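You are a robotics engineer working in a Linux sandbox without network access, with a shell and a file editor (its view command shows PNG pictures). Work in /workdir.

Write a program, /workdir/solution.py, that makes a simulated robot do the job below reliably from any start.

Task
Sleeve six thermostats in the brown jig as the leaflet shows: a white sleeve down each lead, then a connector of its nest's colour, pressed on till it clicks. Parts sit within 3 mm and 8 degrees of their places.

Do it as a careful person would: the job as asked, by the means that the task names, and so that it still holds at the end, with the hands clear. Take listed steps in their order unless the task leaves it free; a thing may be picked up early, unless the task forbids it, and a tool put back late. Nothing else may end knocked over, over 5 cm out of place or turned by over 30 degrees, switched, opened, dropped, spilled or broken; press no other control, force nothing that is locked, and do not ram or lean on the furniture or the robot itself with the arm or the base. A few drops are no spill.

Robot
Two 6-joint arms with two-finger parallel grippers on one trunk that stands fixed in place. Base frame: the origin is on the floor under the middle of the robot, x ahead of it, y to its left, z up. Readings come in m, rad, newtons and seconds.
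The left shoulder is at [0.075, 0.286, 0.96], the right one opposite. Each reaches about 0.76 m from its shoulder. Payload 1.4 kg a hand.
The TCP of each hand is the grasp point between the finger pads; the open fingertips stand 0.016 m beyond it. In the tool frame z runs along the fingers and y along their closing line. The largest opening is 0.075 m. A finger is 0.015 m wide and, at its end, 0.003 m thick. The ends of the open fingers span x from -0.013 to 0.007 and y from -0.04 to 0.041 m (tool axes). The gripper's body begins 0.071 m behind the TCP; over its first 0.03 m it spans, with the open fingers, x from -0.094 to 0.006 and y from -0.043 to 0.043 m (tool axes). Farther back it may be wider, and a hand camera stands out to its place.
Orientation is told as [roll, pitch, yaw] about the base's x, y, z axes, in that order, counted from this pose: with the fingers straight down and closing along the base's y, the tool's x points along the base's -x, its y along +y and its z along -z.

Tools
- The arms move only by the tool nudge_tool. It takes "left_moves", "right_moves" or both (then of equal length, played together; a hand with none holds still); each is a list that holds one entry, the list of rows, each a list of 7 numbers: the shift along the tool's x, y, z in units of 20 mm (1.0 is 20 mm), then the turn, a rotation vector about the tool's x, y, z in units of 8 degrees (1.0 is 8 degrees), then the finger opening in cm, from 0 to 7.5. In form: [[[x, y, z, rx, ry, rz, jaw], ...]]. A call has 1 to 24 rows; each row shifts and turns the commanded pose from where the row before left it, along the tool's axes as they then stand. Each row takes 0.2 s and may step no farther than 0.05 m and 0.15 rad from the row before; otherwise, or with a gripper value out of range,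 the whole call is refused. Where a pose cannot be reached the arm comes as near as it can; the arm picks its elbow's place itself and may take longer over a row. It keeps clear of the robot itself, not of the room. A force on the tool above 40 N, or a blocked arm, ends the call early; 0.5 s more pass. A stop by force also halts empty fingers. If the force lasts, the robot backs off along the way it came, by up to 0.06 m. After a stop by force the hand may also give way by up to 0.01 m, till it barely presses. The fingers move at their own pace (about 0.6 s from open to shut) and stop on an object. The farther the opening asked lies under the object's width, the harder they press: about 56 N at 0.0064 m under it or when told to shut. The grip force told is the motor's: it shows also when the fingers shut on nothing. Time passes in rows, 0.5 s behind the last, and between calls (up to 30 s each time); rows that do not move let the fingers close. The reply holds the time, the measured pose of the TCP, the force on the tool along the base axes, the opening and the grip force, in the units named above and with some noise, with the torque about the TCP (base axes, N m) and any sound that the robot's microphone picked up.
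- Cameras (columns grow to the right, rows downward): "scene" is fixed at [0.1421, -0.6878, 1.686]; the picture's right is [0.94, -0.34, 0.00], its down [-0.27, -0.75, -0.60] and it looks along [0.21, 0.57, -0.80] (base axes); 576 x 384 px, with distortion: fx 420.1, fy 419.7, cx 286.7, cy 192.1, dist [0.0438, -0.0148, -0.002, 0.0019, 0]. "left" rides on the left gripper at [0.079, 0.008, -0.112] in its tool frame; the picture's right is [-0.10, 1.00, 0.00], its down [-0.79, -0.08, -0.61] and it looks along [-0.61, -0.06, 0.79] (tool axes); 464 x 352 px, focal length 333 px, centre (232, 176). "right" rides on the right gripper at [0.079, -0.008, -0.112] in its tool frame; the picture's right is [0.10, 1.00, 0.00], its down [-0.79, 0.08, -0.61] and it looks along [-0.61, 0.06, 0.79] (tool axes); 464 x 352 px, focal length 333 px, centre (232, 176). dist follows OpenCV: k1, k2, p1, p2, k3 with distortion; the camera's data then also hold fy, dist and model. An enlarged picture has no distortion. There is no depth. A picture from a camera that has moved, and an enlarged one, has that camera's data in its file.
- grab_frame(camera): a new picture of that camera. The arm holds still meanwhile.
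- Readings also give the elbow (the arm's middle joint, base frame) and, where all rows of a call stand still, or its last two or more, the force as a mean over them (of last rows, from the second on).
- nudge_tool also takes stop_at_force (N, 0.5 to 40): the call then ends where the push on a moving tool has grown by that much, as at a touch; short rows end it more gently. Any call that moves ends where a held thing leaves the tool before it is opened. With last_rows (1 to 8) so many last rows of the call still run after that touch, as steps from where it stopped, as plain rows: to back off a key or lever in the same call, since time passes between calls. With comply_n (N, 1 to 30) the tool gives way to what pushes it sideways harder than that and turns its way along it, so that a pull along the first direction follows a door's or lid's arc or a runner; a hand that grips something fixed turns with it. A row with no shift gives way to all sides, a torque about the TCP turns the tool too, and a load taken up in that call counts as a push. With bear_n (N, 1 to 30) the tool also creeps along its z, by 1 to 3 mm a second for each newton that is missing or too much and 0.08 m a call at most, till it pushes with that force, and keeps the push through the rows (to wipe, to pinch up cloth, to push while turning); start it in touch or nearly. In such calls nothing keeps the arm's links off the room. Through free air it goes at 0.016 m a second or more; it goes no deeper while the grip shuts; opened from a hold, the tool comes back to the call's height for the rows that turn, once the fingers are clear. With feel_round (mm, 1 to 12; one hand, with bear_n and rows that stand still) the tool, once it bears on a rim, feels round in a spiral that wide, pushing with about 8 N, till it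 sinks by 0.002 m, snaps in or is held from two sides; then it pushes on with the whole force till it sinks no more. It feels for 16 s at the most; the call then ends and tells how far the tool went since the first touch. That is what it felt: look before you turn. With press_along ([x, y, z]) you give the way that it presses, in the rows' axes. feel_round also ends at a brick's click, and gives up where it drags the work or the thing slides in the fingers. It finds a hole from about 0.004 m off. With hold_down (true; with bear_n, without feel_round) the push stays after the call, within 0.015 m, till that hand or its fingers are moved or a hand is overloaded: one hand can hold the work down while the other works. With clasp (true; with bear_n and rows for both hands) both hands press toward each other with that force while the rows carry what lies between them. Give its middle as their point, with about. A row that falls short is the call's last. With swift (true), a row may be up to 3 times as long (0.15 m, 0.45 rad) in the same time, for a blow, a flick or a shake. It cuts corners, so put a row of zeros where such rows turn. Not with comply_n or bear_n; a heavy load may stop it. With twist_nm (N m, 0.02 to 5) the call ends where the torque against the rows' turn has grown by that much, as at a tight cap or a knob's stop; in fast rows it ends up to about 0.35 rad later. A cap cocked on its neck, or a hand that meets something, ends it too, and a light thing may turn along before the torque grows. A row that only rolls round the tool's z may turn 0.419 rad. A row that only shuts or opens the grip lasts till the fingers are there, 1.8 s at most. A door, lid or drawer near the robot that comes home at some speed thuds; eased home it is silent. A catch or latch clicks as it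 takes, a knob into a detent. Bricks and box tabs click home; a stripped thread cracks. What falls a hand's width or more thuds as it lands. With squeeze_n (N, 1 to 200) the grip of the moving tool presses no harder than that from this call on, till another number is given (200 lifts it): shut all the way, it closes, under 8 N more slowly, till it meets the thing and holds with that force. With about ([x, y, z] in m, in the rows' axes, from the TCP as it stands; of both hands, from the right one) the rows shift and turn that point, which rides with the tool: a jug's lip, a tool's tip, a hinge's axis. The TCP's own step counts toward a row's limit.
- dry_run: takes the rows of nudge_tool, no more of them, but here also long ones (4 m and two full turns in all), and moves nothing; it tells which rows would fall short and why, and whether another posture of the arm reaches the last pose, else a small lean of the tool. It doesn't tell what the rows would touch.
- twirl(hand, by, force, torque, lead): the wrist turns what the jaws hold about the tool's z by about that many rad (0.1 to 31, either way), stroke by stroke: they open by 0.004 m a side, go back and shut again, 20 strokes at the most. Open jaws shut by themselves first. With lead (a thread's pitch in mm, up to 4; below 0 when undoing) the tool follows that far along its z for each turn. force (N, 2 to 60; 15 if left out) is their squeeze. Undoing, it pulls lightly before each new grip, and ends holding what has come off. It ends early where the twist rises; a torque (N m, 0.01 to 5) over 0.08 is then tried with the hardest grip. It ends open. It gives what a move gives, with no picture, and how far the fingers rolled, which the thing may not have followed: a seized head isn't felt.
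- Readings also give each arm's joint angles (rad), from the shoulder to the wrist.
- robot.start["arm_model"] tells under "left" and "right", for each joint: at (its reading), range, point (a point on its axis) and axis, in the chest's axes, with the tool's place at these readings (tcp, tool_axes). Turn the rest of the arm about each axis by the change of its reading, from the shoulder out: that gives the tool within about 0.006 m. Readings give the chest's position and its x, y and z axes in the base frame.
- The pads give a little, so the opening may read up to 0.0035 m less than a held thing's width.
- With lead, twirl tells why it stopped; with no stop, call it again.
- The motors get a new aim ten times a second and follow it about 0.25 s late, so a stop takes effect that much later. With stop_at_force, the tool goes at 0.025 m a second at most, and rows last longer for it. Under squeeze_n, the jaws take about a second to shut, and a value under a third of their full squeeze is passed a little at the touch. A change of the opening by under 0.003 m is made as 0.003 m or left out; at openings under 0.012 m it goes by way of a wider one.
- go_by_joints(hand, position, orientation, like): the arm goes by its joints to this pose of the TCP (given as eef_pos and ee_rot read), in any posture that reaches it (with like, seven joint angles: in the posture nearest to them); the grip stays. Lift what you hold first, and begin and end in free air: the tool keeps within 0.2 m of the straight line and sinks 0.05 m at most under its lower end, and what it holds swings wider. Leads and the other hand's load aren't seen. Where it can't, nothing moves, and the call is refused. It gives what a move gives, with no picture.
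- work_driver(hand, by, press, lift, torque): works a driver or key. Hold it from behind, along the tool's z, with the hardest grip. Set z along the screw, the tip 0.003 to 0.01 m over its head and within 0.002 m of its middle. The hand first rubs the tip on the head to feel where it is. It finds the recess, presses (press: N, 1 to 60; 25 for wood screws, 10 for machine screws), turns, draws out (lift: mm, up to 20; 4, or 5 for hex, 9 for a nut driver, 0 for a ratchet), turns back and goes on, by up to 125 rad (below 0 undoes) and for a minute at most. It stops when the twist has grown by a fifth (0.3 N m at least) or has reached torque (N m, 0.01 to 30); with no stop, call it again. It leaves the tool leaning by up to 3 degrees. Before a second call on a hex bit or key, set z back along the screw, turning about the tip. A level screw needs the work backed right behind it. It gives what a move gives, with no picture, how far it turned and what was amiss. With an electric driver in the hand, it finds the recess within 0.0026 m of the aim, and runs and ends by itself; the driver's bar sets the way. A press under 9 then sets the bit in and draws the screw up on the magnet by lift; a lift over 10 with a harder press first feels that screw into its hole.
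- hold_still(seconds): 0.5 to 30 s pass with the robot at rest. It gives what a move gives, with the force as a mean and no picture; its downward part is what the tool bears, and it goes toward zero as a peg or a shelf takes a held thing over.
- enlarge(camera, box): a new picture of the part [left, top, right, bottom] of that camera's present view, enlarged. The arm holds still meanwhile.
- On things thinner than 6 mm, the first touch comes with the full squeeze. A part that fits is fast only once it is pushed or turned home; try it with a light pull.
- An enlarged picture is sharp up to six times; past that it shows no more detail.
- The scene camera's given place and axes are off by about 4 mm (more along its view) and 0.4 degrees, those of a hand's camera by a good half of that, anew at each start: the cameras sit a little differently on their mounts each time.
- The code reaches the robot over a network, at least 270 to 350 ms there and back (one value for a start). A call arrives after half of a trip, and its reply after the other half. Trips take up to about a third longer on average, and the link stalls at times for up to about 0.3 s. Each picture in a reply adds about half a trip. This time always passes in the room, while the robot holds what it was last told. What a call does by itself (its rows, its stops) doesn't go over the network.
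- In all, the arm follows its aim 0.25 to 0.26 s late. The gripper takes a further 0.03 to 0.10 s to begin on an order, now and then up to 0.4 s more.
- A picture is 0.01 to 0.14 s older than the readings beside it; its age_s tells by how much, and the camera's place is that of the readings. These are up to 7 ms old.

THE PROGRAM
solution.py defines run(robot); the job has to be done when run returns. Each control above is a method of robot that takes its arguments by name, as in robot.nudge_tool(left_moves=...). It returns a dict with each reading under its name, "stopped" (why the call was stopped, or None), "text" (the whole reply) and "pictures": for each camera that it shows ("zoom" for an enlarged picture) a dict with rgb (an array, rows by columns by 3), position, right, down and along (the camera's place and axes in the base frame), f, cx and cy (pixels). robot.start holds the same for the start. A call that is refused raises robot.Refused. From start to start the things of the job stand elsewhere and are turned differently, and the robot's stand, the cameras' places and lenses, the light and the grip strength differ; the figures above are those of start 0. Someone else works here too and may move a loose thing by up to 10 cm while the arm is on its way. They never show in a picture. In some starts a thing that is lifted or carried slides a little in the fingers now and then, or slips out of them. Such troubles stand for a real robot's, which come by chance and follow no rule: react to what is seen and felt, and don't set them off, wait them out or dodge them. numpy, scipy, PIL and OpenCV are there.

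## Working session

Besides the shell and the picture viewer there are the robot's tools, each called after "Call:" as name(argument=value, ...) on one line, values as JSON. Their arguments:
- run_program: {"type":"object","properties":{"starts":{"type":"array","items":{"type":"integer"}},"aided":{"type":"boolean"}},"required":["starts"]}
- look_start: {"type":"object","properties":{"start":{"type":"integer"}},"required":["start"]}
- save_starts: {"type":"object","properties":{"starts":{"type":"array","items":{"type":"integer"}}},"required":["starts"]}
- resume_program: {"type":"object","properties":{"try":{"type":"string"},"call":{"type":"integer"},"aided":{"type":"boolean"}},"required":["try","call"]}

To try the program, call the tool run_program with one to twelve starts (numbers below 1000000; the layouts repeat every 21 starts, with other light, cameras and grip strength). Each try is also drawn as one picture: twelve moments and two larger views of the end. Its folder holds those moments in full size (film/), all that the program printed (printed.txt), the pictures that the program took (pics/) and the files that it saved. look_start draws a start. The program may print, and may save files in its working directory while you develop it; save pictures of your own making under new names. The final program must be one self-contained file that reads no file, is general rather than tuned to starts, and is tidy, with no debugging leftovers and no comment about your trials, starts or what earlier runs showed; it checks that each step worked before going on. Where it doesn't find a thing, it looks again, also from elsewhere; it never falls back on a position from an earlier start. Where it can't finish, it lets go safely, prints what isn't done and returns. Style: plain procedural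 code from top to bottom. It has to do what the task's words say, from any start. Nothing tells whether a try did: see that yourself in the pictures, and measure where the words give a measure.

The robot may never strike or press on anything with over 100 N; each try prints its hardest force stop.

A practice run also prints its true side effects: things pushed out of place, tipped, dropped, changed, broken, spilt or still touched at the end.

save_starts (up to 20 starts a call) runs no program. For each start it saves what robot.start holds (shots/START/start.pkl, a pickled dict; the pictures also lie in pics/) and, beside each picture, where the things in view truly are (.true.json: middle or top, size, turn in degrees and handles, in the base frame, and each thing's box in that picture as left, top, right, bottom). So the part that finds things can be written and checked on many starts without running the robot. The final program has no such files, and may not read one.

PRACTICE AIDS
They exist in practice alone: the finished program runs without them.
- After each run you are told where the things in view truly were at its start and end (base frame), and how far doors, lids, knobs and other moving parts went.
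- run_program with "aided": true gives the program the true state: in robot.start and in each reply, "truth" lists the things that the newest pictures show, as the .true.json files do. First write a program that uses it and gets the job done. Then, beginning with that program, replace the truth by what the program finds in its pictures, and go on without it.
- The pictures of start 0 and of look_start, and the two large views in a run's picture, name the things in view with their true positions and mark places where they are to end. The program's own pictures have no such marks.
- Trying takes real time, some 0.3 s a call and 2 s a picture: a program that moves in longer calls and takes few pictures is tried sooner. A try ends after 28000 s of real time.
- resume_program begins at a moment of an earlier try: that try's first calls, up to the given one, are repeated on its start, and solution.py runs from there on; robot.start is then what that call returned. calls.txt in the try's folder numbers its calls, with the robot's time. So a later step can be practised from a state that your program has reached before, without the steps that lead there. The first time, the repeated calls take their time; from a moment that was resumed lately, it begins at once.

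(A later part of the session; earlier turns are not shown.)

View /workdir/runs/063_start18920/film.png

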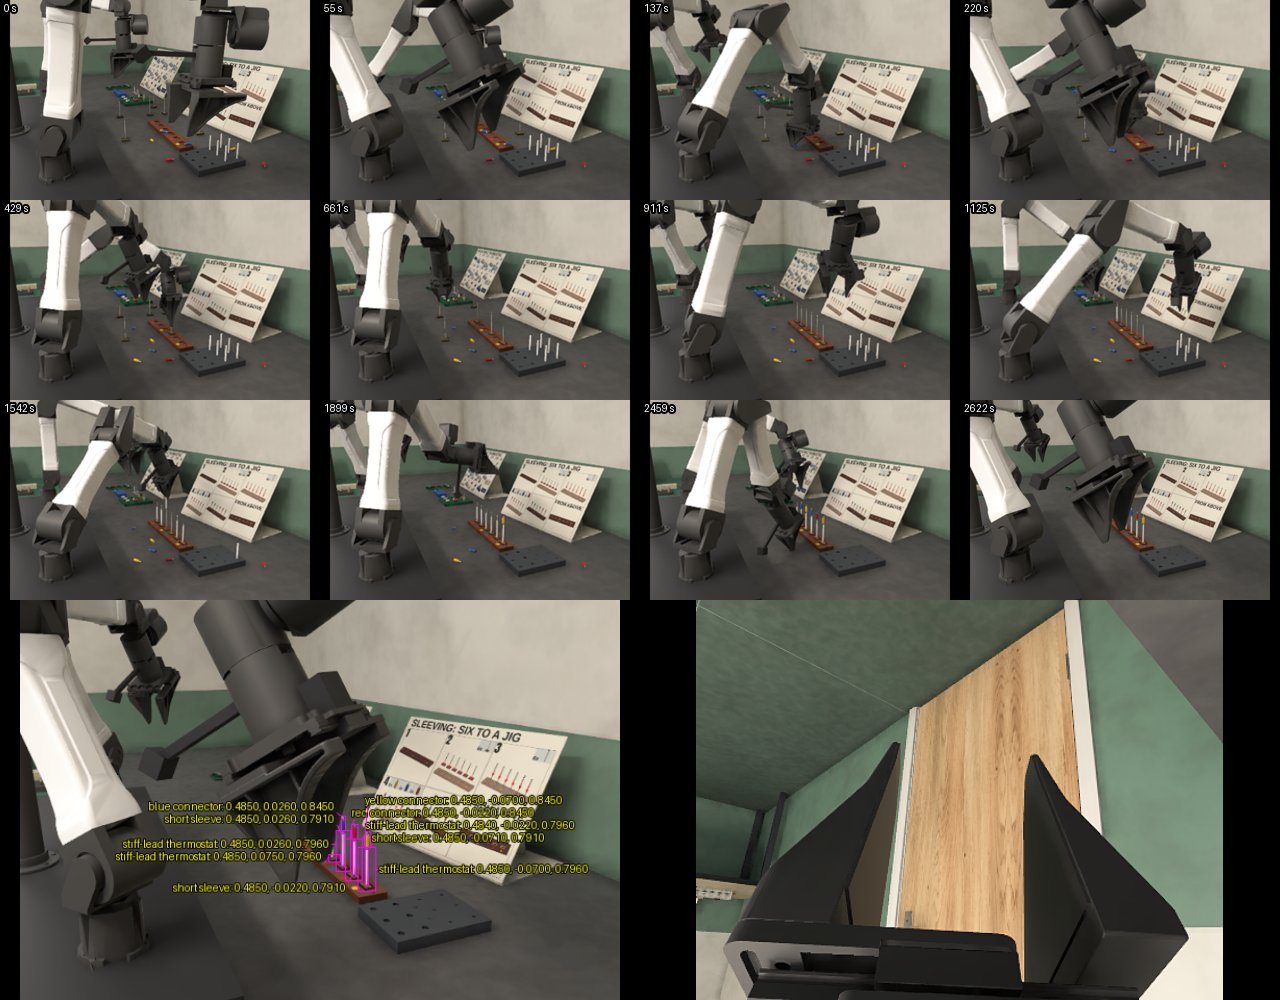

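```bash
cd /workdir && for d in runs/063_*; do echo $d $(ls $d/pics/*.png | tail -4 | xargs -n1 basename) ; done; tail -5 runs/063_start18920/printed.txt; tail -8 runs/063_start18920/calls.txt | cut -c1-200
```

```text
runs/063_start18901 983_zoom.png 987_zoom.png 995_zoom.png 996_zoom.png
runs/063_start18902 984_zoom.png 986_zoom.png 988_zoom.png 999_right.png
runs/063_start18903 991_zoom.png 993_zoom.png 995_zoom.png 997_zoom.png
runs/063_start18905 991_zoom.png 992_zoom.png 997_zoom.png 998_zoom.png
runs/063_start18906 978_right.png 979_zoom.png 983_zoom.png 999_zoom.png
runs/063_start18908 988_zoom.png 990_zoom.png 998_zoom.png 999_zoom.png
runs/063_start18910 986_zoom.png 987_zoom.png 992_zoom.png 993_zoom.png
runs/063_start18911 977_right.png 978_zoom.png 982_zoom.png 996_zoom.png
runs/063_start18913 979_zoom.png 980_zoom.png 995_zoom.png 996_zoom.png
runs/063_start18918 988_zoom.png 989_zoom.png 998_zoom.png 999_zoom.png
runs/063_start18919 986_zoom.png 988_zoom.png 995_zoom.png 996_zoom.png
runs/063_start18920 977_zoom.png 996_left.png 997_zoom.png 999_right.png
A step failed: the fingers did not close on the connector
All six thermostats are sleeved and have their connectors.
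1565 2608.6 s enlarge
1566 2611.4 s nudge_tool
1567 2611.7 s grab_frame
1568 2612.2 s enlarge
1569 2614.9 s nudge_tool
1570 2615.2 s grab_frame
1571 2615.7 s enlarge
1572 2621.7 s nudge_tool
```

```bash
cd /workdir && for d in runs/063_*; do echo $d $(ls $d/pics | grep png | sort -n | tail -8) ; done; python3 - <<'E'
import glob,os,re
from PIL import Image, ImageDraw
ims=[]
for d in sorted(glob.glob('runs/063_*')):
    fs=sorted([f for f in os.listdir(d+'/pics') if f.endswith('.png') and 'zoom' not in f], key=lambda f:int(f.split('_')[0]))
    im=Image.open(d+'/pics/'+fs[-3]).convert('RGB').resize((464,352))
    ImageDraw.Draw(im).text((4,4),d[-5:]+' '+fs[-3],fill=(255,255,0))
    ims.append(im)
S=Image.new('RGB',(464*4,352*3))
for i,im in enumerate(ims): S.paste(im,(464*(i%4),352*(i//4)))
S.save('/tmp/final063.png')
E
```

```text
runs/063_start18901 1571_right.png 1572_zoom.png 1574_right.png 1575_zoom.png 1577_right.png 1578_zoom.png 1580_right.png 1581_zoom.png
runs/063_start18902 1392_left.png 1393_zoom.png 1395_left.png 1396_zoom.png 1398_left.png 1399_zoom.png 1401_right.png 1402_zoom.png
runs/063_start18903 1453_left.png 1454_zoom.png 1456_left.png 1457_zoom.png 1459_left.png 1460_zoom.png 1462_left.png 1463_zoom.png
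runs/063_start18905 1679_right.png 1680_zoom.png 1682_right.png 1683_zoom.png 1685_right.png 1686_zoom.png 1688_right.png 1689_zoom.png
runs/063_start18906 1444_right.png 1445_zoom.png 1447_right.png 1448_zoom.png 1450_right.png 1451_zoom.png 1453_right.png 1454_zoom.png
runs/063_start18908 1497_right.png 1498_zoom.png 1500_right.png 1501_zoom.png 1503_right.png 1504_zoom.png 1506_right.png 1507_zoom.png
runs/063_start18910 1484_left.png 1485_zoom.png 1487_left.png 1488_zoom.png 1490_left.png 1491_zoom.png 1493_right.png 1494_zoom.png
runs/063_start18911 1352_right.png 1353_zoom.png 1355_right.png 1356_zoom.png 1358_right.png 1359_zoom.png 1361_right.png 1362_zoom.png
runs/063_start18913 1586_right.png 1587_zoom.png 1589_right.png 1590_zoom.png 1592_right.png 1593_zoom.png 1595_right.png 1596_zoom.png
runs/063_start18918 1525_left.png 1526_zoom.png 1528_left.png 1529_zoom.png 1531_left.png 1532_zoom.png 1534_left.png 1535_zoom.png
runs/063_start18919 1587_left.png 1588_zoom.png 1590_right.png 1591_zoom.png 1593_right.png 1594_zoom.png 1597_right.png 1598_zoom.png
runs/063_start18920 1635_left.png 1636_zoom.png 1638_left.png 1639_zoom.png 1641_left.png 1642_zoom.png 1644_left.png 1645_zoom.png
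```

View /tmp/final063.png

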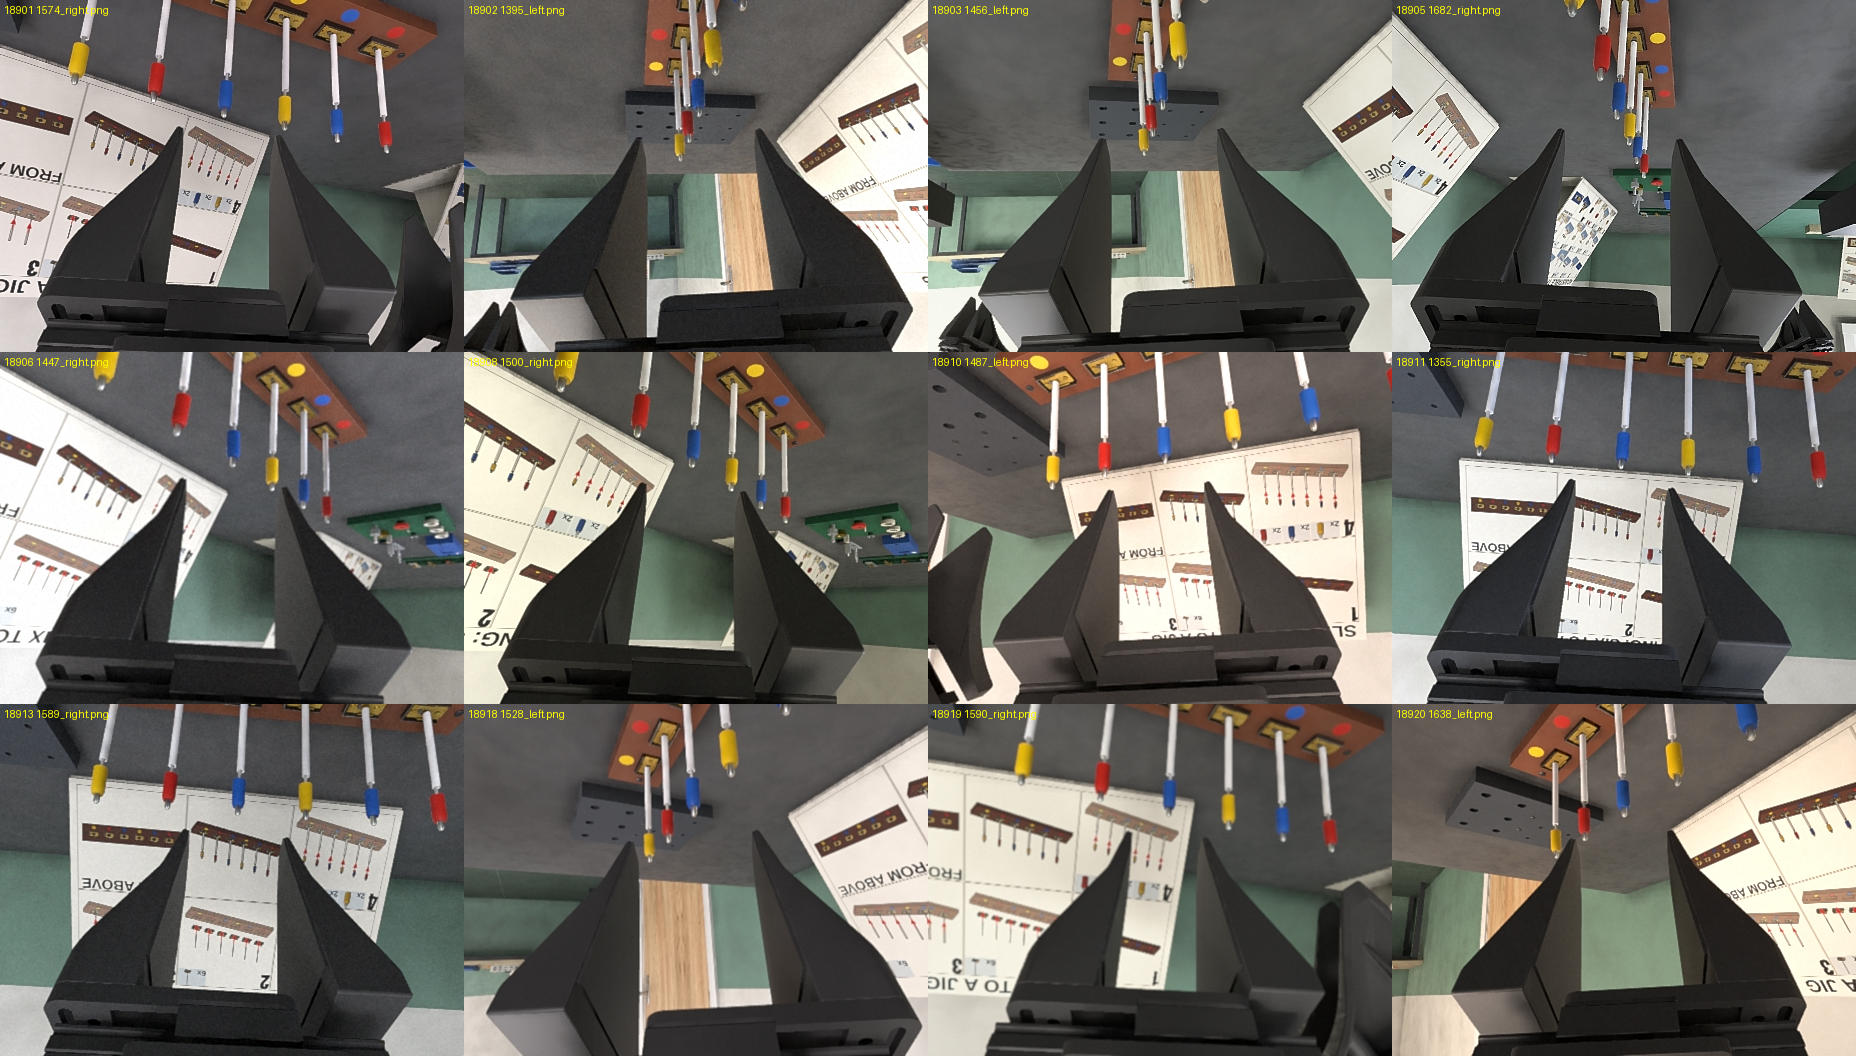

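```bash
cd /workdir && python3 - <<'E'
import os
from PIL import Image, ImageDraw
d='runs/063_start18920'
fs=sorted([f for f in os.listdir(d+'/pics') if f.endswith('.png') and 'zoom' not in f], key=lambda f:int(f.split('_')[0]))[-6:]
S=Image.new('RGB',(464*3,352*2))
for i,f in enumerate(fs):
    im=Image.open(d+'/pics/'+f).convert('RGB').resize((464,352)).rotate(180)
    ImageDraw.Draw(im).text((4,4),f,fill=(255,255,0))
    S.paste(im,(464*(i%3),352*(i//3)))
S.save('/tmp/final18920.png')
E
```

```text
(no output)
```

View /tmp/final18920.png

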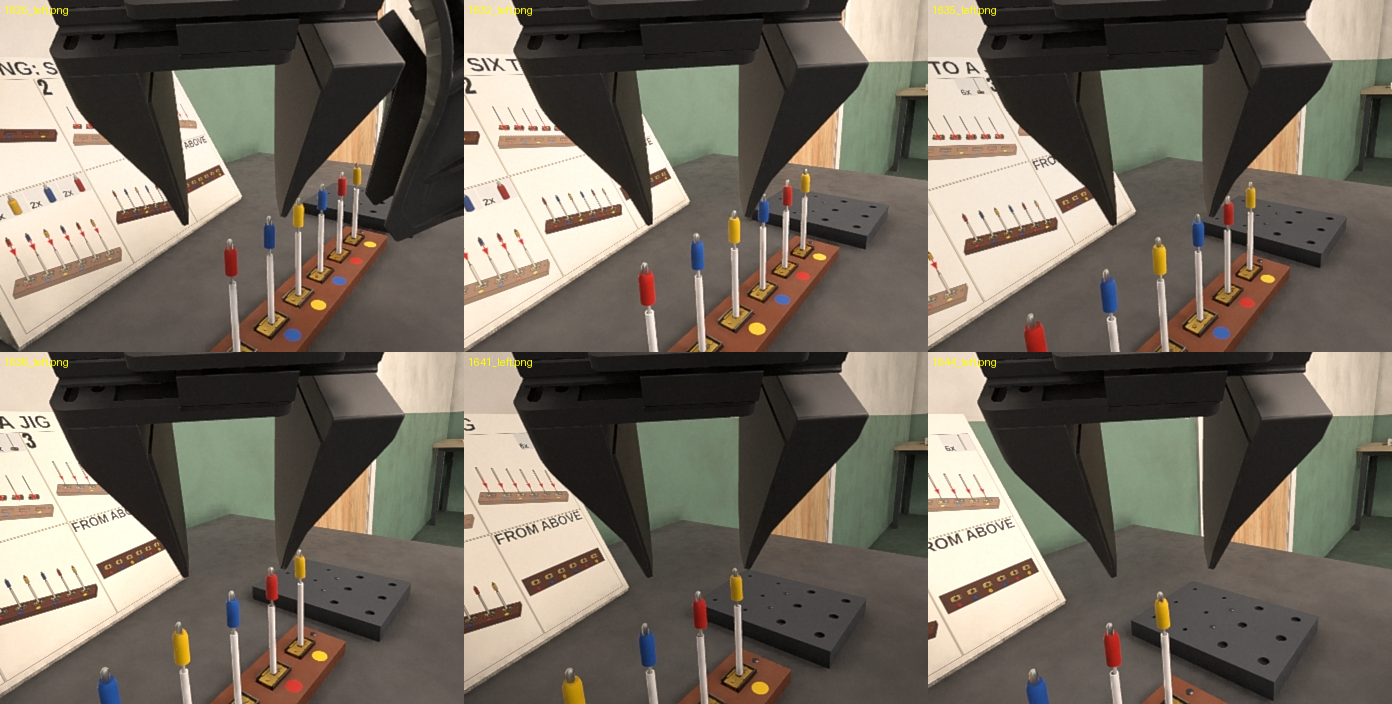

